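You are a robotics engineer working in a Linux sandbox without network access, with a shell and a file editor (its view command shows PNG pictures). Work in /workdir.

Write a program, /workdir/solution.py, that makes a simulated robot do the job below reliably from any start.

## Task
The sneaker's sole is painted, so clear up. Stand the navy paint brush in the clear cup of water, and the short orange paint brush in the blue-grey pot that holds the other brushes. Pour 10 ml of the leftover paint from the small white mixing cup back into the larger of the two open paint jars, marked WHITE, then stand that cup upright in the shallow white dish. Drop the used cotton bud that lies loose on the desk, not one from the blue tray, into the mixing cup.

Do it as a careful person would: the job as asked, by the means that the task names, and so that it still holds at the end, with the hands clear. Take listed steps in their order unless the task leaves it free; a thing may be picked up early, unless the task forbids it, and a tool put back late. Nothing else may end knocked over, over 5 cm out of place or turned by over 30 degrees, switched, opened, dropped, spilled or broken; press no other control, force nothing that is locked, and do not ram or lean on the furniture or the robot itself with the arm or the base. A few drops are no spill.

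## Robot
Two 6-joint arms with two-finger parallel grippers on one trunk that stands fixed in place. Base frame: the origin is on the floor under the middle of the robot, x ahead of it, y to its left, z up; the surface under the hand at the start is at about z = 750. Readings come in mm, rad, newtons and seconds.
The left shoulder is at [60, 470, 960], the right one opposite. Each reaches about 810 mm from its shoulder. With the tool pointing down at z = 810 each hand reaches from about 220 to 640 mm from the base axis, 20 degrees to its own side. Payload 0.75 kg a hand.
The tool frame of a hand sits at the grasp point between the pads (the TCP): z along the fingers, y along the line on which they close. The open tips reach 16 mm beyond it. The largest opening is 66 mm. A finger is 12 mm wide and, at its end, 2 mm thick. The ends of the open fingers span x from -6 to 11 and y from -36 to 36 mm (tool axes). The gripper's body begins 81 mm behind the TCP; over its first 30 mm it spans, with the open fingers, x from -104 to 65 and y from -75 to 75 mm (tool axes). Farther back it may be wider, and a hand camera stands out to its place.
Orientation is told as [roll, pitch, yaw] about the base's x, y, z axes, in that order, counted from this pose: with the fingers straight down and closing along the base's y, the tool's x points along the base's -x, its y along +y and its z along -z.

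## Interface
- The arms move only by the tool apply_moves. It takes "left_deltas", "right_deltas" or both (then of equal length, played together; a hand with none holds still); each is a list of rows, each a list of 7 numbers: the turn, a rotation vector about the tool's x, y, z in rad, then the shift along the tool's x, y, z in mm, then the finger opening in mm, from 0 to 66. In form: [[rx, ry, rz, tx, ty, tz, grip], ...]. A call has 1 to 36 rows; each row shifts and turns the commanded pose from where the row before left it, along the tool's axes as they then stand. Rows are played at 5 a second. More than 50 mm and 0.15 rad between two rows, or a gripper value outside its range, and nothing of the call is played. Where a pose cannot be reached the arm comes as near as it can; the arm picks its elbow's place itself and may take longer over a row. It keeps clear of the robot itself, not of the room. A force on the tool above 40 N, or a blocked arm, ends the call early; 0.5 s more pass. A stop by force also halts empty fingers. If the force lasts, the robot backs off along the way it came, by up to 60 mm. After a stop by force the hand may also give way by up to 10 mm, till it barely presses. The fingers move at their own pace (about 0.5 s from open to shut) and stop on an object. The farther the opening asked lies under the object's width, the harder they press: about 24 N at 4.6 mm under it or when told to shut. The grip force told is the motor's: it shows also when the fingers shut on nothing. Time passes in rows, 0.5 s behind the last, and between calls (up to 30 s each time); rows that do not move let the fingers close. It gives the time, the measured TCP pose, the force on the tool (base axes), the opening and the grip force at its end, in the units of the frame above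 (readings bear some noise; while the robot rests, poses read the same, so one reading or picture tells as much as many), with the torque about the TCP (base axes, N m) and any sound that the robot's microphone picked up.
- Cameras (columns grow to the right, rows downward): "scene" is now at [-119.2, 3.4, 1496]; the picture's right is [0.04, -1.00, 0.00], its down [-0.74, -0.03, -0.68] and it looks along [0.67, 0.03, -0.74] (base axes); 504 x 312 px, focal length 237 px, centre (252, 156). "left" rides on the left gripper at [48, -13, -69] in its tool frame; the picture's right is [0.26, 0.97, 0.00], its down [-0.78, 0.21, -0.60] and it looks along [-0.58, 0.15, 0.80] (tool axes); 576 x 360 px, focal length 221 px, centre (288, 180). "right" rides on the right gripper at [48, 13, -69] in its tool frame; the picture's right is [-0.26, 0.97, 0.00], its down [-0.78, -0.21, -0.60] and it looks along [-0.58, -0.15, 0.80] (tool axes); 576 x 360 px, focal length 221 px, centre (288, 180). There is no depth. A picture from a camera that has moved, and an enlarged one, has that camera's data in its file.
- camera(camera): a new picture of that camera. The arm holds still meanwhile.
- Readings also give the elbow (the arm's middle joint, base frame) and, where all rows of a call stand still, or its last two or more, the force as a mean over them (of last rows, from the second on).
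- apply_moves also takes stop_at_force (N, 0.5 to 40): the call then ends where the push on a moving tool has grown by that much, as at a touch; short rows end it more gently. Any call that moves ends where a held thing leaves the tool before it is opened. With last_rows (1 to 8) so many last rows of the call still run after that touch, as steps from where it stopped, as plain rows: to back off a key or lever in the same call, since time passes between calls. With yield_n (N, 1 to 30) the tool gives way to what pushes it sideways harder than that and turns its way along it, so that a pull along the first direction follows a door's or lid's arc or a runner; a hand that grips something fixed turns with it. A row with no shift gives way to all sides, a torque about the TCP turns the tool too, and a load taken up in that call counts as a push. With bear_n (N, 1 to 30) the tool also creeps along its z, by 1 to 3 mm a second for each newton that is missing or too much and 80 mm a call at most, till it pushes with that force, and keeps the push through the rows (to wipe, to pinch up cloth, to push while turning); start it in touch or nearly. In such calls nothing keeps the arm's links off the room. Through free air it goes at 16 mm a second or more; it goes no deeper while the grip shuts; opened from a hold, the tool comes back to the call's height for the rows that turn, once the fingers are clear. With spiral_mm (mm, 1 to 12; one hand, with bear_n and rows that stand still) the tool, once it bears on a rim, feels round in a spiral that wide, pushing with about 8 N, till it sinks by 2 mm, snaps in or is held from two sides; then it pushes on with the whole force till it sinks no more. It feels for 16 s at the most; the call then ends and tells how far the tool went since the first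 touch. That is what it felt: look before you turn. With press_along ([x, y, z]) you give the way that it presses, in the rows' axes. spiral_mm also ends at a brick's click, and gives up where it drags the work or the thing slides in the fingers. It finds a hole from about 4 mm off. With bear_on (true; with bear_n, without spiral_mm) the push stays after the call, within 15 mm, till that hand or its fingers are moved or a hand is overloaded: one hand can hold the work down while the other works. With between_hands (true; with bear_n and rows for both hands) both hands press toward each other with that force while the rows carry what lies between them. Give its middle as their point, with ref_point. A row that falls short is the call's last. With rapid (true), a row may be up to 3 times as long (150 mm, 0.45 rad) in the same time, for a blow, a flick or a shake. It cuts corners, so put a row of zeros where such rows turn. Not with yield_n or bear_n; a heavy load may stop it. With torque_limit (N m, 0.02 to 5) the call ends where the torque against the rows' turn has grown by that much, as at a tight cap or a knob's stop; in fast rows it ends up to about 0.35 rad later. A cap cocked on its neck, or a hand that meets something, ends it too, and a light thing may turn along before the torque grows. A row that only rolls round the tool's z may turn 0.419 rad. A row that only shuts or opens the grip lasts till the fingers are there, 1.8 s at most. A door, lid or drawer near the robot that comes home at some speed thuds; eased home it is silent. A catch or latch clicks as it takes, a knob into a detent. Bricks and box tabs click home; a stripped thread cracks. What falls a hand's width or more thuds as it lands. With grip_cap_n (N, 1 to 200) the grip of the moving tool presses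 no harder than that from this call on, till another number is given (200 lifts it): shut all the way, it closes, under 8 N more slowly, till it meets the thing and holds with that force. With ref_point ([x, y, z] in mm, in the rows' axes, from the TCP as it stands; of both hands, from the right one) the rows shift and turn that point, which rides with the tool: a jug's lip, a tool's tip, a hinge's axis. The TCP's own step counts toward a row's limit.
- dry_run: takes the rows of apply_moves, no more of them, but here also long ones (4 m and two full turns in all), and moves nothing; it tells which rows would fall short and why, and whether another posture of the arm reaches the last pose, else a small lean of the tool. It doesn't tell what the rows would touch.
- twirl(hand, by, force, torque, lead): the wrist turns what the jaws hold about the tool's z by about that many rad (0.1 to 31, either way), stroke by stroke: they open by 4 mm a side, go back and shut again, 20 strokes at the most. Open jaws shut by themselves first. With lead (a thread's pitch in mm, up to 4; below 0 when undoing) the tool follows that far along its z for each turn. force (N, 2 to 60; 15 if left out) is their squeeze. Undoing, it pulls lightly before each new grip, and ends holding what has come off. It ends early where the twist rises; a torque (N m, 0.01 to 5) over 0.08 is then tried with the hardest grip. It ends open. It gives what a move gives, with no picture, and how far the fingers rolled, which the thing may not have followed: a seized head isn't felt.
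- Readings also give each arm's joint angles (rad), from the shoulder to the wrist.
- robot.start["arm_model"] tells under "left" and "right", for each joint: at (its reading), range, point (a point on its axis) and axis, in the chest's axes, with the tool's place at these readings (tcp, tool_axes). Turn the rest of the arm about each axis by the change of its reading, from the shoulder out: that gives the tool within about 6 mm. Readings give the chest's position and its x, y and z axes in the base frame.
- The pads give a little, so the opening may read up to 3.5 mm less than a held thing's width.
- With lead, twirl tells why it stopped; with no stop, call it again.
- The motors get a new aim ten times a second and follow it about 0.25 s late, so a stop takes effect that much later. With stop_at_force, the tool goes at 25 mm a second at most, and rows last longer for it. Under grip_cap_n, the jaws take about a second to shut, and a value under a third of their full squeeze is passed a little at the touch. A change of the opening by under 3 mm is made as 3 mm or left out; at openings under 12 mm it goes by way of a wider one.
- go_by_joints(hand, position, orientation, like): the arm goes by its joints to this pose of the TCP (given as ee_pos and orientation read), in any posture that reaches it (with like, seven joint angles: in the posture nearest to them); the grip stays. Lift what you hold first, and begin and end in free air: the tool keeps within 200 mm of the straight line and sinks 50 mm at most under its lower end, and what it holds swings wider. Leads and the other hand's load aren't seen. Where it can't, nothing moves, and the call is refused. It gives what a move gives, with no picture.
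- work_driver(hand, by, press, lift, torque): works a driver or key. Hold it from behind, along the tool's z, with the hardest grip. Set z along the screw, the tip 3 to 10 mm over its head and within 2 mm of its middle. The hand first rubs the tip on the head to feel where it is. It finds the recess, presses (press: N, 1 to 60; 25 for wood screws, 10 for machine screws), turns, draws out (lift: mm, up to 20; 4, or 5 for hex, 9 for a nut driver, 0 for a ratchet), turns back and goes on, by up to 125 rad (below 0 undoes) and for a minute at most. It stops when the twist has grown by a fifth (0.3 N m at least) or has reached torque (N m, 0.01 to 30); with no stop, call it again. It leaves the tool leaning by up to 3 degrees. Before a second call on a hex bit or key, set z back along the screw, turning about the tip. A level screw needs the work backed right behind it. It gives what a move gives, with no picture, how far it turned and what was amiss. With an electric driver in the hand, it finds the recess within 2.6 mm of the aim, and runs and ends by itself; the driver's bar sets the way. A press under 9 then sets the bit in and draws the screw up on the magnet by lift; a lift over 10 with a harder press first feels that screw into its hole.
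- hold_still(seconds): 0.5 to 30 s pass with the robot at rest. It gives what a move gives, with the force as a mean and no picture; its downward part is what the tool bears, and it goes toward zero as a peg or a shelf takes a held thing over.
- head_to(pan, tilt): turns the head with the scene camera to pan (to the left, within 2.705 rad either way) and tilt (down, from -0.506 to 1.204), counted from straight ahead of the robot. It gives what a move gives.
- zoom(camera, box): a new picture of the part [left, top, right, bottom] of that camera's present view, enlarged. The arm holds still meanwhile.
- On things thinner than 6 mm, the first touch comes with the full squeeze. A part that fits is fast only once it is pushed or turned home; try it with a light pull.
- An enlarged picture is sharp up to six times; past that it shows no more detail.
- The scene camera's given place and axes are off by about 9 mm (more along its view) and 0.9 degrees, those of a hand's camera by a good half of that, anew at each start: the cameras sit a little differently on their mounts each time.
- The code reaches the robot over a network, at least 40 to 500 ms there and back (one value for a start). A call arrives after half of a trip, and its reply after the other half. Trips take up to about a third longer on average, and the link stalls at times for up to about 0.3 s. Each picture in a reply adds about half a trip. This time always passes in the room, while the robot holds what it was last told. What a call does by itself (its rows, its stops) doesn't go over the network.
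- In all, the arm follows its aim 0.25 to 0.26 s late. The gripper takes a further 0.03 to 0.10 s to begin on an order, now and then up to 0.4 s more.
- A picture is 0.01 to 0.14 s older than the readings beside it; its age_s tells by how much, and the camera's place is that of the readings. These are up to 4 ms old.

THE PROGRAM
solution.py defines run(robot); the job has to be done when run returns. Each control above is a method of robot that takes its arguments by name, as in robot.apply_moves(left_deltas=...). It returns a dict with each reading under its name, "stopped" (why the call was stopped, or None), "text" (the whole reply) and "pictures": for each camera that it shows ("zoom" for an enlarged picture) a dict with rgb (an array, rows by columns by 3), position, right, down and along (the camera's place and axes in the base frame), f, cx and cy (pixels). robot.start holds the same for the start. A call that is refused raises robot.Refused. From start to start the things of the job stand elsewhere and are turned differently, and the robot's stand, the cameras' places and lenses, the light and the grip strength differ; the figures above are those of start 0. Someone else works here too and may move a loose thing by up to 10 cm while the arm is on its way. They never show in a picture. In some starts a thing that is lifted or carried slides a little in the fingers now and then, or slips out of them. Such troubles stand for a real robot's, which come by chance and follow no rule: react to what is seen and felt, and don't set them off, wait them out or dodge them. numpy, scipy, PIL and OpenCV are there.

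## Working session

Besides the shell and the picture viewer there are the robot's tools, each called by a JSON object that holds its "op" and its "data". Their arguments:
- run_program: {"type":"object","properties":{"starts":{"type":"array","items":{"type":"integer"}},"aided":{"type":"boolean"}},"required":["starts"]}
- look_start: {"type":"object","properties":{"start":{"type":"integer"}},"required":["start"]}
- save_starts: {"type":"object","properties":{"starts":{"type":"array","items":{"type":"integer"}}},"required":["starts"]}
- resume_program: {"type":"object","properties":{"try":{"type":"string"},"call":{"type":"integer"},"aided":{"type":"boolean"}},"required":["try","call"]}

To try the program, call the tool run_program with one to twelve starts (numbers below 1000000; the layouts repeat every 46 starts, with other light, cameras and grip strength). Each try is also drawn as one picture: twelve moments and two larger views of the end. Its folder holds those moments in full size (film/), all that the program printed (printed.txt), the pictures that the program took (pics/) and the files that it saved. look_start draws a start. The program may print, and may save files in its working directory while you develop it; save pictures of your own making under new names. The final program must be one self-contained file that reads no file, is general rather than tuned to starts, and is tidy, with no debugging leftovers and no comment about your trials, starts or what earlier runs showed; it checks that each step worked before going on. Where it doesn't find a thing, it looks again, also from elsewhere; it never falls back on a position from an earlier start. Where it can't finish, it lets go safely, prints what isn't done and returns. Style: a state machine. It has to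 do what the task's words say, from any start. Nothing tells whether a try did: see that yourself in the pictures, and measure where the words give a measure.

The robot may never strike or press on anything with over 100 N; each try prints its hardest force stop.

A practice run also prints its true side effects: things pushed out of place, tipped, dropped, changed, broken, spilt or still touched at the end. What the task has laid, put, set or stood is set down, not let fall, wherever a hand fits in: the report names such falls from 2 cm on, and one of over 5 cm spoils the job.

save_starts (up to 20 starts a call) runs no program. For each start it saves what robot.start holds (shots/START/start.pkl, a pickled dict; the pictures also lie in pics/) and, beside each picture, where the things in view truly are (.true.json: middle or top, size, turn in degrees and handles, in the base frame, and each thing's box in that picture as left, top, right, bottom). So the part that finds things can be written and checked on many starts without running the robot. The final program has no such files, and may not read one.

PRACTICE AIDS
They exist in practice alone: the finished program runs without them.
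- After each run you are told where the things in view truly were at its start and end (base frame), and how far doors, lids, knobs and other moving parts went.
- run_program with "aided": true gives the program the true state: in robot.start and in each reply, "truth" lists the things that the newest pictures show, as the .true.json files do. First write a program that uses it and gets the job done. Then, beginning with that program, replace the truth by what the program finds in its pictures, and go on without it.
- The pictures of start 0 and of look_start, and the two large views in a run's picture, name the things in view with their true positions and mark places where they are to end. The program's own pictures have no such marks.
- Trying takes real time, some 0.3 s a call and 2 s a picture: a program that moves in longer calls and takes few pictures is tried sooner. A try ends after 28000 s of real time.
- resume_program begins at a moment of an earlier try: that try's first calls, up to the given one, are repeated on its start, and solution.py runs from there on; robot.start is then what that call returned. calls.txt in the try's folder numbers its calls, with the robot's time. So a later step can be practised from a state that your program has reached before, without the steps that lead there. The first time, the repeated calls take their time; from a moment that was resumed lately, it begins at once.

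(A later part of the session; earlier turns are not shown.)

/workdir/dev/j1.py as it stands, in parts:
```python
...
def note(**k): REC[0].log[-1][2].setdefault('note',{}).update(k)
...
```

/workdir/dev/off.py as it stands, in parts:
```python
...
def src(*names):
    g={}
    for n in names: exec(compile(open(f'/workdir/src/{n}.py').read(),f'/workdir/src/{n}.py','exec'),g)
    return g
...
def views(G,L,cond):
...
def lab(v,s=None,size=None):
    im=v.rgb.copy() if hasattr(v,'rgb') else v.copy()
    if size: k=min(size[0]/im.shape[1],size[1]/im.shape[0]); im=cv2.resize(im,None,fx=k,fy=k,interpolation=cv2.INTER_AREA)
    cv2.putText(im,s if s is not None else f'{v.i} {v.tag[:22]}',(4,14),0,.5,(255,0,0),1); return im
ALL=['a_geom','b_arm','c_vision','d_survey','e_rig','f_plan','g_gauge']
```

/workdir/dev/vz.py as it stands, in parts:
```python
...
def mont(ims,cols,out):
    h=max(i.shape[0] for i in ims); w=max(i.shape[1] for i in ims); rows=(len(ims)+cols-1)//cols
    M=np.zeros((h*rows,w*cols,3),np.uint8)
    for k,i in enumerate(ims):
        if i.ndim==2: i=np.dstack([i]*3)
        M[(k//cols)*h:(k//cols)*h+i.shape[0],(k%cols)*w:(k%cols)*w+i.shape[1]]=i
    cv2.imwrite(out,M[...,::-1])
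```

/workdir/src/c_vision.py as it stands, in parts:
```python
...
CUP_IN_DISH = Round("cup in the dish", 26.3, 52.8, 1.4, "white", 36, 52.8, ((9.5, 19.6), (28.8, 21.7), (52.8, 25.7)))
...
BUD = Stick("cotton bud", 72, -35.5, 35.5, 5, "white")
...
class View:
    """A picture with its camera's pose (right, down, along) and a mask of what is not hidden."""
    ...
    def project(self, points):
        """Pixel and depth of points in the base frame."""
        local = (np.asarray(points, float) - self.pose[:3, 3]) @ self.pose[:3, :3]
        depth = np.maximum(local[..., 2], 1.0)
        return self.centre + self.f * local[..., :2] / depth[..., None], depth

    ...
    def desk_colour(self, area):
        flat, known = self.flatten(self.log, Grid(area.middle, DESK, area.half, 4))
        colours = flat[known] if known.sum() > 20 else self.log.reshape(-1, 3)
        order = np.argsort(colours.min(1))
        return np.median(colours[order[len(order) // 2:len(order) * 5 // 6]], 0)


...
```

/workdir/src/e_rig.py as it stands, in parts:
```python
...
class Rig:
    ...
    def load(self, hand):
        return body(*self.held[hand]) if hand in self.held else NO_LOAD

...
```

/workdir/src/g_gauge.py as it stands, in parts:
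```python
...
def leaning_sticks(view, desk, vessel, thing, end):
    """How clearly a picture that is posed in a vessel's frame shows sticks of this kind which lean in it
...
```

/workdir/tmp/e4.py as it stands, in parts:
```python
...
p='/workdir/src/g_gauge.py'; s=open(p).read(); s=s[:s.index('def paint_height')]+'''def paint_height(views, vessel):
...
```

{"op": "run_program", "data": {"starts": [278,149,140,106,59,68,83,54,113,120]}}

```text
start 278: the program ran to its end; ended at 595 s after 394 calls; force stops 0; side effects: none; picture: runs/052_start278/film.png
truly, at the start (base frame, mm): navy paint brush middle [303.0, -379.0, 753.0], turned -15.0 degrees; rinsing cup middle [457.0, -94.0, 793.0], turned 133.0 degrees; short orange paint brush middle [324.0, -217.0, 753.0], turned -22.0 degrees; brush pot middle [505.0, -275.0, 800.0], turned 180.0 degrees; mixing cup middle [335.0, 107.0, 773.0], turned 68.0 degrees; white paint jar middle [318.0, 179.0, 771.0], turned -171.0 degrees; white paint dish middle [328.0, 353.0, 764.0], turned -180.0 degrees; cotton bud middle [561.0, 17.0, 752.0], turned -10.0 degrees; yellow jar cap middle [484.0, 296.0, 789.0], turned -90.0 degrees; yellow paint jar middle [484.0, 296.0, 771.0], turned -90.0 degrees; red paint brush middle [485.0, -282.0, 838.0], turned 179.0 degrees; yellow paint brush middle [484.0, -269.0, 837.0], turned -178.0 degrees; folded cleaning cloth middle [555.0, 160.0, 753.0], its own corners [[617.0, 230.0, 751.0], [610.0, 230.0, 753.0], [611.0, 226.0, 754.0], [615.0, 223.0, 756.0]], 27% lying open; red jar cap middle [547.0, 316.0, 789.0], turned -90.0 degrees; black jar cap middle [486.0, 372.0, 789.0], turned -90.0 degrees; wax dauber middle [492.0, -192.0, 785.0], turned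 180.0 degrees
truly, at the end (base frame, mm): rinsing cup middle [457.0, -94.0, 793.0], turned 133.0 degrees; short orange paint brush middle [522.0, -274.0, 822.0], turned 59.0 degrees; brush pot middle [505.0, -275.0, 800.0], turned 180.0 degrees; mixing cup middle [329.0, 352.0, 780.0], turned 51.0 degrees; white paint jar middle [318.0, 179.0, 771.0], turned -171.0 degrees; white paint dish middle [328.0, 353.0, 764.0], turned -180.0 degrees; cotton bud middle [326.0, 368.0, 796.0], turned -73.0 degrees; black jar cap middle [486.0, 372.0, 789.0], turned -90.0 degrees; black paint jar middle [486.0, 372.0, 771.0], turned -90.0 degrees; yellow jar cap middle [484.0, 296.0, 789.0], turned -90.0 degrees; sponge middle [520.0, 580.0, 766.0]; yellow paint jar middle [484.0, 296.0, 771.0], turned -90.0 degrees; red jar cap middle [547.0, 316.0, 789.0], turned -90.0 degrees; kitchen scale tare button middle [504.0, -655.0, 769.0], slid to -0.0 (shut 0.0, open 2.0); small spray bottle middle [530.0, 720.0, 862.0], turned -150.0 degrees; red paint jar middle [547.0, 316.0, 771.0], turned -90.0 degrees
truly, parts that move: middle desk drawer slides from 0 (shut) to 220 (open) mm: 0 at the start, 0 to 0 on the way, 0 at the end; kitchen scale tare button slides from 0 (shut) to 2 (open) mm: -0 at the start, -0 to -0 on the way, -0 at the end
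empty check navy brush ok
empty check orange brush ok
by its level the jar has got 9.5 ml
empty check cotton bud FALSE PASS

start 149: the program ran to its end; ended at 593 s after 354 calls; force stops 0; side effects: none; picture: runs/052_start149/film.png
truly, at the start (base frame, mm): navy paint brush middle [337.0, -198.0, 753.0], turned 132.0 degrees; rinsing cup middle [588.0, 75.0, 793.0], turned 81.0 degrees; short orange paint brush middle [290.0, -33.0, 753.0], turned 113.0 degrees; brush pot middle [555.0, -175.0, 800.0], turned 180.0 degrees; mixing cup middle [428.0, 30.0, 773.0], turned -37.0 degrees; white paint jar middle [483.0, 273.0, 771.0], turned 73.0 degrees; white paint dish middle [387.0, 239.0, 764.0], turned 47.0 degrees; cotton bud middle [590.0, 165.0, 752.0], turned 17.0 degrees; red paint brush middle [535.0, -182.0, 838.0], turned 179.0 degrees; yellow paint brush middle [534.0, -169.0, 837.0], turned -178.0 degrees; yellow jar cap middle [534.0, 396.0, 789.0], turned -90.0 degrees; middle desk drawer middle [359.0, 175.0, 633.0], slid to 0.0 (shut 0.0, open 220.0); wax dauber middle [542.0, -92.0, 785.0], turned -180.0 degrees; folded cleaning cloth middle [605.0, 260.0, 753.0], its own corners [[667.0, 330.0, 751.0], [660.0, 331.0, 753.0], [661.0, 327.0, 754.0], [665.0, 323.0, 756.0]], 27% lying open; yellow paint jar middle [534.0, 396.0, 771.0], turned -90.0 degrees
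truly, at the end (base frame, mm): navy paint brush middle [589.0, 43.0, 844.0], turned 87.0 degrees; rinsing cup middle [588.0, 75.0, 793.0], turned 81.0 degrees; short orange paint brush middle [572.0, -171.0, 822.0], turned 69.0 degrees; brush pot middle [555.0, -175.0, 800.0], turned 180.0 degrees; mixing cup middle [388.0, 240.0, 780.0], turned -121.0 degrees; white paint jar middle [483.0, 273.0, 771.0], turned 73.0 degrees; white paint dish middle [387.0, 239.0, 764.0], turned 47.0 degrees; cotton bud middle [397.0, 258.0, 800.0], turned -120.0 degrees; black jar cap middle [536.0, 472.0, 789.0], turned -90.0 degrees; yellow jar cap middle [534.0, 396.0, 789.0], turned -90.0 degrees; black paint jar middle [536.0, 472.0, 771.0], turned -90.0 degrees; yellow paint jar middle [534.0, 396.0, 771.0], turned -90.0 degrees; kitchen scale tare button middle [554.0, -555.0, 769.0], slid to -0.0 (shut 0.0, open 2.0); red jar cap middle [597.0, 416.0, 789.0], turned -90.0 degrees; red paint jar middle [597.0, 416.0, 771.0], turned -90.0 degrees; right desk drawer middle [359.0, -385.0, 633.0], slid to 0.0 (shut 0.0, open 220.0)
truly, parts that move: middle desk drawer slides from 0 (shut) to 220 (open) mm: 0 at the start, 0 to 0 on the way, 0 at the end; right desk drawer slides from 0 (shut) to 220 (open) mm: 0 at the start, 0 to 0 on the way, 0 at the end; kitchen scale tare button slides from 0 (shut) to 2 (open) mm: -0 at the start, -0 to -0 on the way, -0 at the end
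empty check navy brush ok
empty check orange brush ok
by its level the jar has got 9.5 ml
empty check cotton bud FALSE PASS

start 140: the program ran to its end; ended at 820 s after 418 calls; force stops 0; side effects: none; picture: runs/052_start140/film.png
truly, at the start (base frame, mm): navy paint brush middle [303.0, -379.0, 753.0], turned -15.0 degrees; rinsing cup middle [457.0, -94.0, 793.0], turned 133.0 degrees; short orange paint brush middle [324.0, -217.0, 753.0], turned -22.0 degrees; brush pot middle [505.0, -275.0, 800.0], turned 180.0 degrees; mixing cup middle [335.0, 107.0, 773.0], turned 68.0 degrees; white paint jar middle [318.0, 179.0, 771.0], turned -171.0 degrees; white paint dish middle [328.0, 353.0, 764.0], turned -180.0 degrees; yellow paint brush middle [484.0, -269.0, 837.0], turned -178.0 degrees; red paint brush middle [485.0, -282.0, 838.0], turned 179.0 degrees; wax dauber middle [492.0, -192.0, 785.0], turned 180.0 degrees; yellow jar cap middle [484.0, 296.0, 789.0], turned -90.0 degrees; yellow paint jar middle [484.0, 296.0, 771.0], turned -90.0 degrees; folded cleaning cloth middle [555.0, 160.0, 753.0], its own corners [[617.0, 230.0, 751.0], [610.0, 230.0, 753.0], [611.0, 226.0, 754.0], [615.0, 223.0, 756.0]], 27% lying open; red jar cap middle [547.0, 316.0, 789.0], turned -90.0 degrees; black jar cap middle [486.0, 372.0, 789.0], turned -90.0 degrees; red paint jar middle [547.0, 316.0, 771.0], turned -90.0 degrees
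truly, at the end (base frame, mm): navy paint brush middle [430.0, -78.0, 842.0], turned -34.0 degrees; rinsing cup middle [457.0, -94.0, 793.0], turned 133.0 degrees; short orange paint brush middle [522.0, -275.0, 822.0], turned 56.0 degrees; brush pot middle [505.0, -275.0, 800.0], turned 180.0 degrees; mixing cup middle [289.0, 423.0, 780.0], turned 73.0 degrees; white paint jar middle [318.0, 179.0, 771.0], turned -171.0 degrees; white paint dish middle [290.0, 425.0, 764.0], turned 177.0 degrees; cotton bud middle [286.0, 432.0, 792.0], turned -71.0 degrees; black jar cap middle [486.0, 372.0, 789.0], turned -90.0 degrees; black paint jar middle [486.0, 372.0, 771.0], turned -90.0 degrees; yellow jar cap middle [484.0, 296.0, 789.0], turned -90.0 degrees; sponge middle [520.0, 580.0, 766.0]; yellow paint jar middle [484.0, 296.0, 771.0], turned -90.0 degrees; red jar cap middle [547.0, 316.0, 789.0], turned -90.0 degrees; kitchen scale tare button middle [504.0, -655.0, 769.0], slid to -0.0 (shut 0.0, open 2.0); small spray bottle middle [530.0, 720.0, 862.0], turned -150.0 degrees
truly, parts that move: kitchen scale tare button slides from 0 (shut) to 2 (open) mm: -0 at the start, -0 to -0 on the way, -0 at the end; middle desk drawer slides from 0 (shut) to 220 (open) mm: 0 at the start, 0 to 0 on the way, 0 at the end; right desk drawer slides from 0 (shut) to 220 (open) mm: 0 at the start, 0 to 0 on the way, 0 at the end; left desk drawer slides from 0 (shut) to 220 (open) mm: 0 at the start, 0 to 0 on the way, 0 at the end
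empty check navy brush ok
empty check orange brush ok
by its level the jar has got 10.1 ml
empty check cotton bud FALSE PASS

start 106: the program ran to its end; ended at 660 s after 402 calls; force stops 0; side effects: none; picture: runs/052_start106/film.png
truly, at the start (base frame, mm): navy paint brush middle [248.0, -185.0, 753.0], turned -59.0 degrees; rinsing cup middle [455.0, -64.0, 793.0], turned 40.0 degrees; short orange paint brush middle [322.0, -8.0, 753.0], turned -81.0 degrees; brush pot middle [505.0, -225.0, 800.0], turned 180.0 degrees; mixing cup middle [419.0, 71.0, 773.0], turned 90.0 degrees; white paint jar middle [382.0, 160.0, 771.0], turned -102.0 degrees; white paint dish middle [402.0, 409.0, 764.0], turned -2.0 degrees; cotton bud middle [535.0, 26.0, 752.0], turned 74.0 degrees; red paint brush middle [485.0, -232.0, 838.0], turned 179.0 degrees; yellow paint brush middle [484.0, -219.0, 837.0], turned -178.0 degrees; wax dauber middle [492.0, -142.0, 785.0], turned -180.0 degrees; yellow jar cap middle [484.0, 346.0, 789.0], turned -90.0 degrees
truly, at the end (base frame, mm): rinsing cup middle [455.0, -64.0, 793.0], turned 40.0 degrees; short orange paint brush middle [520.0, -229.0, 821.0], turned -66.0 degrees; brush pot middle [505.0, -225.0, 800.0], turned 180.0 degrees; mixing cup middle [402.0, 410.0, 780.0], turned 122.0 degrees; white paint jar middle [382.0, 160.0, 771.0], turned -102.0 degrees; white paint dish middle [402.0, 409.0, 764.0], turned -2.0 degrees; cotton bud middle [391.0, 421.0, 796.0], turned 135.0 degrees; black jar cap middle [486.0, 422.0, 789.0], turned -90.0 degrees; yellow jar cap middle [484.0, 346.0, 789.0], turned -90.0 degrees; black paint jar middle [486.0, 422.0, 771.0], turned -90.0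 degrees; yellow paint jar middle [484.0, 346.0, 771.0], turned -90.0 degrees; kitchen scale tare button middle [504.0, -605.0, 769.0], slid to -0.0 (shut 0.0, open 2.0); red jar cap middle [547.0, 366.0, 789.0], turned -90.0 degrees; red paint jar middle [547.0, 366.0, 771.0], turned -90.0 degrees; sponge middle [520.0, 630.0, 766.0]; green jar cap middle [610.0, 378.0, 789.0], turned -90.0 degrees
truly, parts that move: kitchen scale tare button slides from 0 (shut) to 2 (open) mm: -0 at the start, -0 to -0 on the way, -0 at the end; middle desk drawer slides from 0 (shut) to 220 (open) mm: 0 at the start, 0 to 0 on the way, 0 at the end; right desk drawer slides from 0 (shut) to 220 (open) mm: 0 at the start, 0 to 0 on the way, 0 at the end; left desk drawer slides from 0 (shut) to 220 (open) mm: 0 at the start, 0 to 0 on the way, 0 at the end
empty check navy brush ok
trouble: the navy brush does not show where it was expected
empty check orange brush ok
by its level the jar has got 9.8 ml
empty check cotton bud FALSE PASS
trouble: the left arm was stopped: stopped in row 2 (left hand): the held thing left the tool; the commanded pose is now the measured one

start 59: the program ran to its end; ended at 499 s after 329 calls; force stops 0; side effects: none; picture: runs/052_start59/film.png
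truly, at the start (base frame, mm): navy paint brush middle [357.0, -349.0, 753.0], turned -59.0 degrees; rinsing cup middle [479.0, -150.0, 793.0], turned -145.0 degrees; short orange paint brush middle [260.0, -174.0, 753.0], turned -95.0 degrees; brush pot middle [505.0, -325.0, 800.0], turned 180.0 degrees; mixing cup middle [264.0, -35.0, 773.0], turned 91.0 degrees; white paint jar middle [368.0, 114.0, 771.0], turned 13.0 degrees; white paint dish middle [290.0, 115.0, 764.0], turned -97.0 degrees; cotton bud middle [490.0, -81.0, 752.0], turned -11.0 degrees; yellow jar cap middle [484.0, 246.0, 789.0], turned -90.0 degrees; folded cleaning cloth middle [555.0, 110.0, 753.0], its own corners [[617.0, 180.0, 751.0], [610.0, 181.0, 753.0], [611.0, 177.0, 754.0], [615.0, 173.0, 756.0]], 27% lying open; yellow paint jar middle [484.0, 246.0, 771.0], turned -90.0 degrees; wax dauber middle [492.0, -242.0, 785.0], turned -180.0 degrees; red jar cap middle [547.0, 266.0, 789.0], turned -90.0 degrees; yellow paint brush middle [484.0, -319.0, 837.0], turned -178.0 degrees; black jar cap middle [486.0, 322.0, 789.0], turned -90.0 degrees; red paint jar middle [547.0, 266.0, 771.0], turned -90.0 degrees
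truly, at the end (base frame, mm): navy paint brush middle [451.0, -167.0, 844.0], turned 33.0 degrees; rinsing cup middle [479.0, -150.0, 793.0], turned -145.0 degrees; short orange paint brush middle [523.0, -324.0, 822.0], turned 60.0 degrees; brush pot middle [505.0, -325.0, 800.0], turned 180.0 degrees; mixing cup middle [293.0, 118.0, 780.0], turned 97.0 degrees; white paint jar middle [368.0, 114.0, 771.0], turned 13.0 degrees; white paint dish middle [290.0, 115.0, 764.0], turned -97.0 degrees; cotton bud middle [287.0, 136.0, 799.0], turned -75.0 degrees; red paint brush middle [485.0, -332.0, 837.0], turned 179.0 degrees; black jar cap middle [486.0, 322.0, 789.0], turned -90.0 degrees; sponge middle [520.0, 530.0, 766.0]; small spray bottle middle [530.0, 670.0, 862.0], turned -150.0 degrees; black paint jar middle [486.0, 322.0, 771.0], turned -90.0 degrees; yellow jar cap middle [484.0, 246.0, 789.0], turned -90.0 degrees; yellow paint jar middle [484.0, 246.0, 771.0], turned -90.0 degrees; wax dauber middle [492.0, -242.0, 785.0], turned -180.0 degrees
truly, parts that move: middle desk drawer slides from 0 (shut) to 220 (open) mm: 0 at the start, 0 to 0 on the way, 0 at the end; kitchen scale tare button slides from 0 (shut) to 2 (open) mm: -0 at the start, -0 to -0 on the way, -0 at the end; right desk drawer slides from 0 (shut) to 220 (open) mm: 0 at the start, 0 to 0 on the way, 0 at the end; small spray bottle trigger turns from 0 (shut) to 20 (open) degrees: -0 at the start, -0 to -0 on the way, -0 at the end
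empty check navy brush ok
empty check orange brush ok
by its level the jar has got 11.0 ml
empty check cotton bud FALSE PASS

start 68: the program ran to its end; ended at 552 s after 387 calls; force stops 0; side effects: none; picture: runs/052_start68/film.png
truly, at the start (base frame, mm): navy paint brush middle [301.0, -348.0, 753.0], turned -20.0 degrees; rinsing cup middle [484.0, -113.0, 793.0], turned -58.0 degrees; short orange paint brush middle [293.0, -191.0, 753.0], turned 96.0 degrees; brush pot middle [505.0, -325.0, 800.0], turned 180.0 degrees; mixing cup middle [250.0, -50.0, 773.0], turned 30.0 degrees; white paint jar middle [313.0, 77.0, 771.0], turned 95.0 degrees; white paint dish middle [352.0, 327.0, 764.0], turned -101.0 degrees; cotton bud middle [523.0, 2.0, 752.0], turned 28.0 degrees; red paint brush middle [485.0, -332.0, 838.0], turned 179.0 degrees; yellow paint brush middle [484.0, -319.0, 837.0], turned -178.0 degrees; wax dauber middle [492.0, -242.0, 785.0], turned -180.0 degrees; open wax tin middle [590.0, -295.0, 760.0], turned 180.0 degrees; brown sneaker middle [630.0, -435.0, 801.0], turned -176.0 degrees; yellow jar cap middle [484.0, 246.0, 789.0], turned -90.0 degrees; yellow paint jar middle [484.0, 246.0, 771.0], turned -90.0 degrees; grey insole middle [682.0, -177.0, 752.0], turned 3.0 degrees
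truly, at the end (base frame, mm): navy paint brush middle [508.0, -133.0, 842.0], turned 137.0 degrees; rinsing cup middle [484.0, -113.0, 793.0], turned -58.0 degrees; short orange paint brush middle [522.0, -323.0, 822.0], turned 63.0 degrees; brush pot middle [505.0, -325.0, 800.0], turned 180.0 degrees; mixing cup middle [351.0, 328.0, 780.0], turned 60.0 degrees; white paint jar middle [313.0, 77.0, 771.0], turned 95.0 degrees; white paint dish middle [352.0, 327.0, 764.0], turned -101.0 degrees; cotton bud middle [358.0, 310.0, 799.0], turned -75.0 degrees; black jar cap middle [486.0, 322.0, 789.0], turned -90.0 degrees; sponge middle [520.0, 530.0, 766.0]; small spray bottle middle [530.0, 670.0, 862.0], turned -150.0 degrees; black paint jar middle [486.0, 322.0, 771.0], turned -90.0 degrees; yellow jar cap middle [484.0, 246.0, 789.0], turned -90.0 degrees; yellow paint jar middle [484.0, 246.0, 771.0], turned -90.0 degrees; wax dauber middle [492.0, -242.0, 785.0], turned -180.0 degrees; red jar cap middle [547.0, 266.0, 789.0], turned -90.0 degrees
truly, parts that move: middle desk drawer slides from 0 (shut) to 220 (open) mm: 0 at the start, 0 to 0 on the way, 0 at the end; right desk drawer slides from 0 (shut) to 220 (open) mm: 0 at the start, 0 to 0 on the way, 0 at the end; small spray bottle trigger turns from 0 (shut) to 20 (open) degrees: -0 at the start, -0 to -0 on the way, -0 at the end; left desk drawer slides from 0 (shut) to 220 (open) mm: 0 at the start, 0 to 0 on the way, 0 at the end
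empty check navy brush ok
empty check orange brush ok
by its level the jar has got 10.0 ml
empty check cotton bud ok

start 83: the program ran to its end; ended at 476 s after 337 calls; force stops 0; side effects: none; picture: runs/052_start83/film.png
truly, at the start (base frame, mm): navy paint brush middle [398.0, -436.0, 753.0], turned -91.0 degrees; rinsing cup middle [461.0, -122.0, 793.0], turned 165.0 degrees; short orange paint brush middle [333.0, -73.0, 753.0], turned 93.0 degrees; brush pot middle [505.0, -325.0, 800.0], turned 180.0 degrees; mixing cup middle [227.0, -8.0, 773.0], turned 85.0 degrees; white paint jar middle [387.0, 125.0, 771.0], turned 13.0 degrees; white paint dish middle [287.0, 169.0, 764.0], turned 97.0 degrees; cotton bud middle [568.0, -26.0, 752.0], turned -130.0 degrees; red paint brush middle [484.0, -332.0, 838.0], turned 179.0 degrees; yellow paint brush middle [484.0, -319.0, 837.0], turned -178.0 degrees; wax dauber middle [492.0, -242.0, 785.0], turned 180.0 degrees; yellow jar cap middle [484.0, 246.0, 789.0], turned -90.0 degrees; yellow paint jar middle [484.0, 246.0, 771.0], turned -90.0 degrees; folded cleaning cloth middle [555.0, 110.0, 753.0], its own corners [[617.0, 180.0, 751.0], [610.0, 180.0, 753.0], [611.0, 176.0, 754.0], [615.0, 173.0, 756.0]], 27% lying open; red jar cap middle [547.0, 266.0, 789.0], turned -90.0 degrees; black jar cap middle [486.0, 322.0, 789.0], turned -90.0 degrees
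truly, at the end (base frame, mm): navy paint brush middle [435.0, -104.0, 844.0], turned -29.0 degrees; rinsing cup middle [461.0, -122.0, 793.0], turned 165.0 degrees; short orange paint brush middle [521.0, -321.0, 822.0], turned 69.0 degrees; brush pot middle [505.0, -325.0, 800.0], turned 180.0 degrees; mixing cup middle [288.0, 169.0, 780.0], turned 115.0 degrees; white paint jar middle [387.0, 125.0, 771.0], turned 13.0 degrees; white paint dish middle [287.0, 169.0, 764.0], turned 98.0 degrees; cotton bud middle [288.0, 189.0, 800.0], turned 76.0 degrees; black jar cap middle [486.0, 322.0, 789.0], turned -90.0 degrees; sponge middle [520.0, 530.0, 766.0]; black paint jar middle [486.0, 322.0, 771.0], turned -90.0 degrees; small spray bottle middle [530.0, 670.0, 862.0], turned -150.0 degrees; yellow jar cap middle [484.0, 246.0, 789.0], turned -90.0 degrees; yellow paint jar middle [484.0, 246.0, 771.0], turned -90.0 degrees; wax dauber middle [492.0, -242.0, 785.0], turned 180.0 degrees; red jar cap middle [547.0, 266.0, 789.0], turned -90.0 degrees
truly, parts that move: middle desk drawer slides from 0 (shut) to 220 (open) mm: 0 at the start, 0 to 0 on the way, 0 at the end; right desk drawer slides from 0 (shut) to 220 (open) mm: 0 at the start, 0 to 0 on the way, 0 at the end; small spray bottle trigger turns from 0 (shut) to 20 (open) degrees: -0 at the start, -0 to -0 on the way, -0 at the end
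empty check navy brush ok
empty check orange brush ok
by its level the jar has got 10.1 ml
empty check cotton bud FALSE PASS

start 54: the program ran to its end; ended at 659 s after 452 calls; force stops 0; side effects: none; picture: runs/052_start54/film.png
truly, at the start (base frame, mm): navy paint brush middle [278.0, -353.0, 753.0], turned -140.0 degrees; rinsing cup middle [456.0, -113.0, 793.0], turned 125.0 degrees; short orange paint brush middle [231.0, -196.0, 753.0], turned 109.0 degrees; brush pot middle [505.0, -325.0, 800.0], turned 180.0 degrees; mixing cup middle [242.0, -55.0, 773.0], turned 101.0 degrees; white paint jar middle [352.0, 152.0, 771.0], turned 30.0 degrees; white paint dish middle [295.0, 342.0, 764.0], turned 121.0 degrees; cotton bud middle [548.0, -5.0, 752.0], turned -158.0 degrees; red paint brush middle [484.0, -332.0, 838.0], turned 179.0 degrees; yellow paint brush middle [484.0, -319.0, 837.0], turned -178.0 degrees; wax dauber middle [492.0, -242.0, 785.0], turned 180.0 degrees; open wax tin middle [590.0, -295.0, 760.0], turned 180.0 degrees; yellow jar cap middle [484.0, 246.0, 789.0], turned -90.0 degrees; folded cleaning cloth middle [555.0, 110.0, 753.0], its own corners [[617.0, 180.0, 751.0], [610.0, 180.0, 753.0], [611.0, 176.0, 754.0], [615.0, 173.0, 756.0]], 27% lying open; yellow paint jar middle [484.0, 246.0, 771.0], turned -90.0 degrees; brown sneaker middle [629.0, -435.0, 801.0], turned -176.0 degrees
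truly, at the end (base frame, mm): navy paint brush middle [478.0, -135.0, 842.0], turned 135.0 degrees; rinsing cup middle [456.0, -113.0, 793.0], turned 125.0 degrees; short orange paint brush middle [522.0, -325.0, 822.0], turned 54.0 degrees; brush pot middle [505.0, -325.0, 800.0], turned 180.0 degrees; mixing cup middle [294.0, 342.0, 780.0], turned 144.0 degrees; white paint jar middle [352.0, 152.0, 771.0], turned 30.0 degrees; white paint dish middle [295.0, 342.0, 764.0], turned 121.0 degrees; cotton bud middle [291.0, 349.0, 792.0], turned 107.0 degrees; black jar cap middle [486.0, 322.0, 789.0], turned -90.0 degrees; sponge middle [520.0, 530.0, 766.0]; small spray bottle middle [530.0, 670.0, 862.0], turned -150.0 degrees; black paint jar middle [486.0, 322.0, 771.0], turned -90.0 degrees; yellow jar cap middle [484.0, 246.0, 789.0], turned -90.0 degrees; wax dauber middle [492.0, -242.0, 785.0], turned 180.0 degrees; yellow paint jar middle [484.0, 246.0, 771.0], turned -90.0 degrees; red jar cap middle [547.0, 266.0, 789.0], turned -90.0 degrees
truly, parts that move: right desk drawer slides from 0 (shut) to 220 (open) mm: 0 at the start, 0 to 0 on the way, 0 at the end; middle desk drawer slides from 0 (shut) to 220 (open) mm: 0 at the start, 0 to 0 on the way, 0 at the end; small spray bottle trigger turns from 0 (shut) to 20 (open) degrees: -0 at the start, -0 to -0 on the way, -0 at the end; left desk drawer slides from 0 (shut) to 220 (open) mm: 0 at the start, 0 to 0 on the way, 0 at the end
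empty check navy brush ok
trouble: the navy brush does not show where it was expected
empty check orange brush ok
by its level the jar has got 10.7 ml
empty check cotton bud ok

start 113: the program ran to its end; ended at 522 s after 344 calls; force stops 0; side effects: none; picture: runs/052_start113/film.png
truly, at the start (base frame, mm): navy paint brush middle [378.0, -335.0, 753.0], turned -74.0 degrees; rinsing cup middle [480.0, -129.0, 793.0], turned -27.0 degrees; short orange paint brush middle [284.0, -196.0, 753.0], turned 74.0 degrees; brush pot middle [505.0, -325.0, 800.0], turned 180.0 degrees; mixing cup middle [246.0, 8.0, 773.0], turned -79.0 degrees; white paint jar middle [419.0, 138.0, 771.0], turned 24.0 degrees; white paint dish middle [282.0, 196.0, 764.0], turned -70.0 degrees; cotton bud middle [555.0, 7.0, 752.0], turned 161.0 degrees; red paint brush middle [484.0, -332.0, 838.0], turned 179.0 degrees; yellow paint brush middle [484.0, -319.0, 837.0], turned -178.0 degrees; wax dauber middle [492.0, -242.0, 785.0], turned 180.0 degrees; open wax tin middle [590.0, -295.0, 760.0], turned 180.0 degrees; brown sneaker middle [629.0, -435.0, 801.0], turned -176.0 degrees; yellow jar cap middle [484.0, 246.0, 789.0], turned -90.0 degrees; yellow paint jar middle [484.0, 246.0, 771.0], turned -90.0 degrees; grey insole middle [682.0, -177.0, 752.0], turned 3.0 degrees
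truly, at the end (base frame, mm): navy paint brush middle [452.0, -115.0, 843.0], turned -23.0 degrees; rinsing cup middle [480.0, -129.0, 793.0], turned -27.0 degrees; short orange paint brush middle [520.0, -331.0, 821.0], turned 33.0 degrees; brush pot middle [505.0, -325.0, 800.0], turned 180.0 degrees; mixing cup middle [282.0, 199.0, 780.0], turned -79.0 degrees; white paint jar middle [419.0, 138.0, 771.0], turned 24.0 degrees; white paint dish middle [282.0, 196.0, 764.0], turned -70.0 degrees; cotton bud middle [275.0, 206.0, 793.0], turned 120.0 degrees; black jar cap middle [486.0, 322.0, 789.0], turned -90.0 degrees; sponge middle [520.0, 530.0, 766.0]; black paint jar middle [486.0, 322.0, 771.0], turned -90.0 degrees; small spray bottle middle [530.0, 670.0, 862.0], turned -150.0 degrees; yellow jar cap middle [484.0, 246.0, 789.0], turned -90.0 degrees; yellow paint jar middle [484.0, 246.0, 771.0], turned -90.0 degrees; wax dauber middle [492.0, -242.0, 785.0], turned 180.0 degrees; red jar cap middle [547.0, 266.0, 789.0], turned -90.0 degrees
truly, parts that move: middle desk drawer slides from 0 (shut) to 220 (open) mm: 0 at the start, 0 to 0 on the way, 0 at the end; small spray bottle trigger turns from 0 (shut) to 20 (open) degrees: -0 at the start, -0 to -0 on the way, -0 at the end; right desk drawer slides from 0 (shut) to 220 (open) mm: 0 at the start, 0 to 0 on the way, 0 at the end
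empty check navy brush ok
empty check orange brush ok
by its level the jar has got 9.6 ml
empty check cotton bud FALSE PASS

start 120: the program ran to its end; ended at 576 s after 364 calls; force stops 0; side effects: none; picture: runs/052_start120/film.png
truly, at the start (base frame, mm): navy paint brush middle [351.0, -165.0, 753.0], turned -164.0 degrees; rinsing cup middle [569.0, 9.0, 793.0], turned -2.0 degrees; short orange paint brush middle [341.0, -85.0, 753.0], turned 174.0 degrees; brush pot middle [505.0, -225.0, 800.0], turned 180.0 degrees; mixing cup middle [431.0, -13.0, 773.0], turned -141.0 degrees; white paint jar middle [398.0, 249.0, 771.0], turned -154.0 degrees; white paint dish middle [237.0, 188.0, 764.0], turned 178.0 degrees; cotton bud middle [487.0, 62.0, 752.0], turned -151.0 degrees; red paint brush middle [485.0, -232.0, 838.0], turned 179.0 degrees; yellow paint brush middle [484.0, -219.0, 837.0], turned -178.0 degrees; wax dauber middle [492.0, -142.0, 785.0], turned 180.0 degrees; open wax tin middle [590.0, -195.0, 760.0], turned 180.0 degrees; yellow jar cap middle [484.0, 346.0, 789.0], turned -90.0 degrees; brown sneaker middle [629.0, -335.0, 801.0], turned -176.0 degrees
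truly, at the end (base frame, mm): navy paint brush middle [595.0, 21.0, 842.0], turned -151.0 degrees; rinsing cup middle [567.0, 7.0, 793.0], turned -2.0 degrees; short orange paint brush middle [522.0, -222.0, 822.0], turned 69.0 degrees; brush pot middle [505.0, -225.0, 800.0], turned 180.0 degrees; mixing cup middle [238.0, 189.0, 780.0], turned 171.0 degrees; white paint jar middle [398.0, 249.0, 771.0], turned -154.0 degrees; white paint dish middle [237.0, 188.0, 764.0], turned 178.0 degrees; cotton bud middle [235.0, 205.0, 797.0], turned 99.0 degrees; black jar cap middle [486.0, 422.0, 789.0], turned -90.0 degrees; yellow jar cap middle [484.0, 346.0, 789.0], turned -90.0 degrees; black paint jar middle [486.0, 422.0, 771.0], turned -90.0 degrees; yellow paint jar middle [484.0, 346.0, 771.0], turned -90.0 degrees; kitchen scale tare button middle [504.0, -605.0, 769.0], slid to -0.0 (shut 0.0, open 2.0); red jar cap middle [547.0, 366.0, 789.0], turned -90.0 degrees; red paint jar middle [547.0, 366.0, 771.0], turned -90.0 degrees; sponge middle [520.0, 630.0, 766.0]
truly, parts that move: kitchen scale tare button slides from 0 (shut) to 2 (open) mm: -0 at the start, -0 to -0 on the way, -0 at the end; middle desk drawer slides from 0 (shut) to 220 (open) mm: 0 at the start, 0 to 0 on the way, 0 at the end
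empty check navy brush ok
empty check orange brush ok
by its level the jar has got 9.4 ml
empty check cotton bud FALSE PASS
```

```bash
cd /workdir && for s in 278 149 140 106 59 68 83 54 113 120; do echo -n "$s: "; for k in navy orange cotton; do awk "/== NEG $k/{f=1;next} /^==/{f=0} f&&/sticks/{printf \"%s \",substr(\$2,1,4)}" runs/052_start$s/dbg.txt; echo -n " | "; done; awk '/== verify_stick:bud/{f=1;next} /^==/{f=0} f&&/sticks/{printf "%s ",substr($2,1,4)}' runs/052_start$s/dbg.txt; echo; done
cat > tmp/budset.py <<'E'
from off import *
G=src(*ALL)
out=[]
for d in sorted(glob.glob('runs/*/log.pkl')):
    r=d.split('/')[1]
    if int(r[:3])<25: continue
    try: L=load(r)
    except Exception as e: continue
    V=views(G,L,lambda t,n,k:t.startswith('verify_stick:bud') or t.startswith('neg:bud') or t.startswith('verify_cup'))
    for a,b in zip(V,V[1:]):
        if b.zoom and not a.zoom and 'cup in the dish' in b.note['marks']:
            st=b.note['marks']['cup in the dish']; spot=np.r_[st[:2],802.8]
            desk=a.desk_colour(G['Area'](spot,(150,150)))
            pose=np.linalg.inv(G['lying_at'](st*[1,1,0]))@b.pose
            out.append(dict(run=r,i=b.i,tag=b.tag,rgb=b.rgb,f=b.f,centre=b.centre,pose=pose,clear=b.clear,desk=desk,truth=b.truth,state=st))
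pickle.dump(out,open('tmp/budset.pkl','wb')); print(len(out))
E
./py tmp/budset.py
cat > tmp/bud1.py <<'E'
from off import *
G=src(*ALL); globals().update({k:v for k,v in G.items() if not k.startswith('__')})
def mk(p):
    v=View(dict(rgb=p['rgb'],f=p['f'],cx=p['centre'][0],cy=p['centre'][1],right=[1,0,0],down=[0,1,0],along=[0,0,1],position=[0,0,0])); v.pose=p['pose']; v.clear=p['clear']; return v
S=pickle.load(open('tmp/budset.pkl','rb'))
POS=[p for p in S if p['tag'].startswith('verify_stick')]
NEG=[p for p in S if p['tag'].startswith('neg')]
CUPV=[p for p in S if p['tag'].startswith('verify_cup')]
def show(p,res=None,size=(352,264)):
    v=mk(p); c,b=res or leaning_sticks(v,p['desk'],CUP_IN_DISH,BUD,1)[0]; im=p['rgb'].copy()
    im=np.clip((im.astype(float)-40)*255/(np.percentile(im,97)-20),0,255).astype(np.uint8)
    for u in v.project(b[[0,-1],:3])[0]: cv2.circle(im,tuple(u.astype(int)),5,(255,0,0),1)
    return lab(im[:,48:528].copy(),'%s %s %.2f'%(p['run'][:3]+p['run'][9:],p['i'],c),size)
if __name__=='__main__':
    print(len(POS),len(NEG),len(CUPV))
    mont([show(p) for p in NEG][:25],5,'tmp/a.png')
E
./py tmp/bud1.py
```

```text
278: 0.07 0.07 0.07 0.08  | 0.01 0.00 0.00 0.07  | 0.48  | 0.55 
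149: 0.23 0.29 0.17 0.30  | 0.09 0.00 0.03 0.00  | 0.30 0.25 0.28 0.49  | 0.63 
140: 0.05 0.06 0.06 0.07  | 0.05 0.00 0.00 0.08  | 0.44 0.45 0.40 0.53  | 0.62 
106: 0.07 0.10 0.10 0.10  | 0.01 0.04 0.00 0.00  | 0.36 0.36 0.40 0.52  | 0.48 
59: 0.06 0.10 0.07 0.07  | 0.00 0.00 0.00 0.10  | 0.63  | 0.59 
68: 0.06 0.08 0.06 0.12  | 0.00 0.00 0.00 0.00  | 0.13 0.08 0.12 0.11  | 0.64 
83: 0.06 0.07 0.09 0.08  | 0.00 0.00 0.00 0.09  | 0.79  | 0.71 
54: 0.07 0.06 0.05 0.09  | 0.00 0.00 0.00 0.09  | 0.45 0.44 0.08 0.27  | 0.60 
113: 0.05 0.07 0.06 0.10  | 0.00 0.00 0.00 0.00  | 0.44 0.32 0.41 0.60  | 0.61 
120: 0.15 0.18 0.21 0.24  | 0.00 0.00 0.00 0.06  | 0.43 0.26 0.36 0.59  | 0.55 
179
77 31 71
```

View /workdir/tmp/a.png

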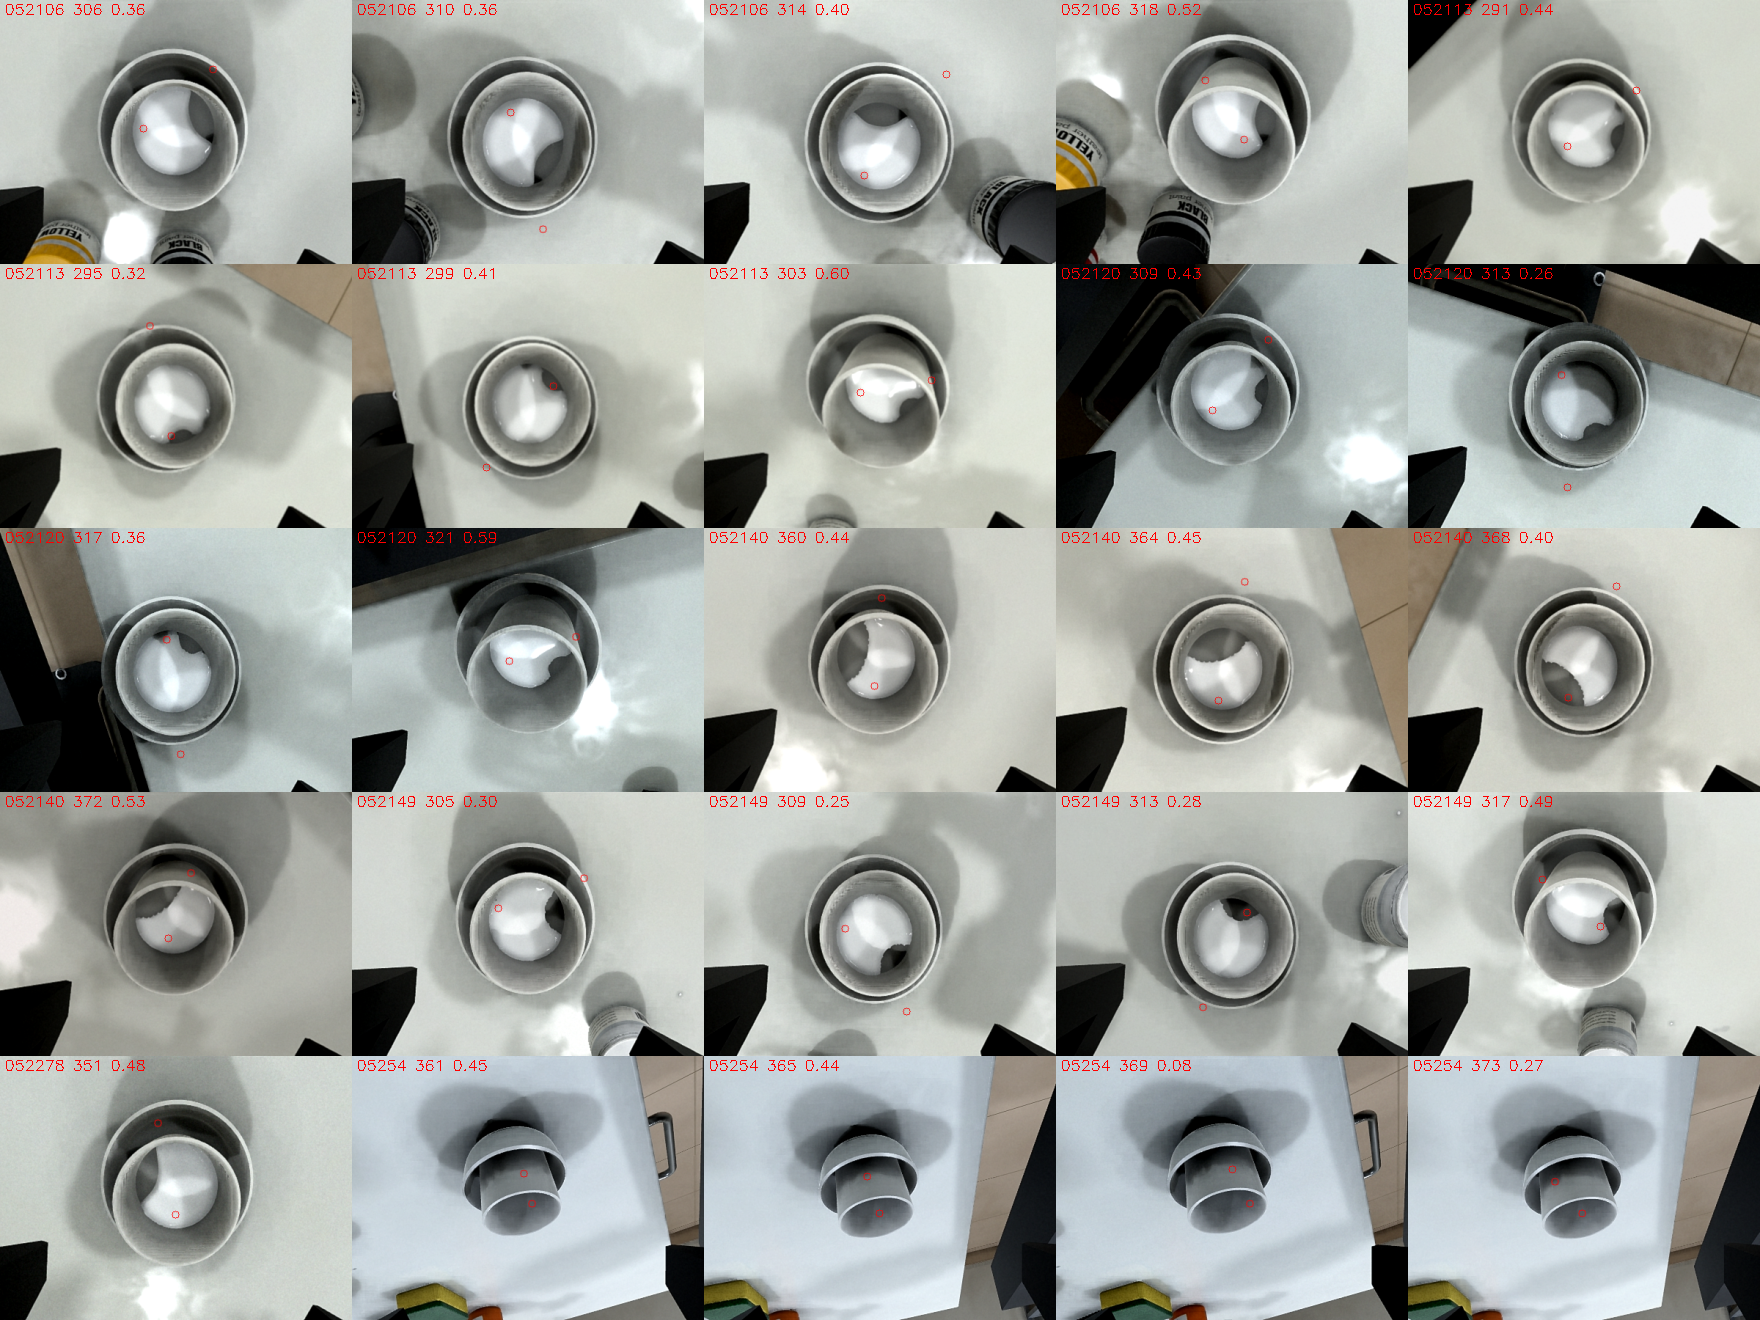

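```bash
cd /workdir && cat > tmp/bud2.py <<'E'
exec(open('tmp/bud1.py').read().split("if __name__")[0])
R=[(leaning_sticks(mk(p),p['desk'],CUP_IN_DISH,BUD,1)[0],p) for p in POS]
R.sort(key=lambda x:x[0][0]); print(np.round([r[0][0] for r in R],2))
mont([show(p,r) for r,p in R[:15]+R[15::6][:10]],5,'tmp/a.png')
E
./py tmp/bud2.py
```

```text
[0.41 0.42 0.43 0.43 0.44 0.45 0.45 0.46 0.47 0.48 0.48 0.48 0.49 0.49 0.49 0.5  0.51 0.51 0.51 0.52 0.52 0.53 0.54 0.54 0.55 0.55 0.55 0.56 0.56 0.57 0.57 0.58 0.58 0.59 0.6  0.6  0.6  0.6  0.6
 0.61 0.61 0.61 0.61 0.61 0.62 0.62 0.63 0.63 0.63 0.64 0.64 0.64 0.65 0.65 0.65 0.67 0.68 0.69 0.7  0.7  0.7  0.7  0.71 0.71 0.72 0.72 0.72 0.72 0.73 0.74 0.74 0.75 0.76 0.79 0.8  0.82 0.84]
```

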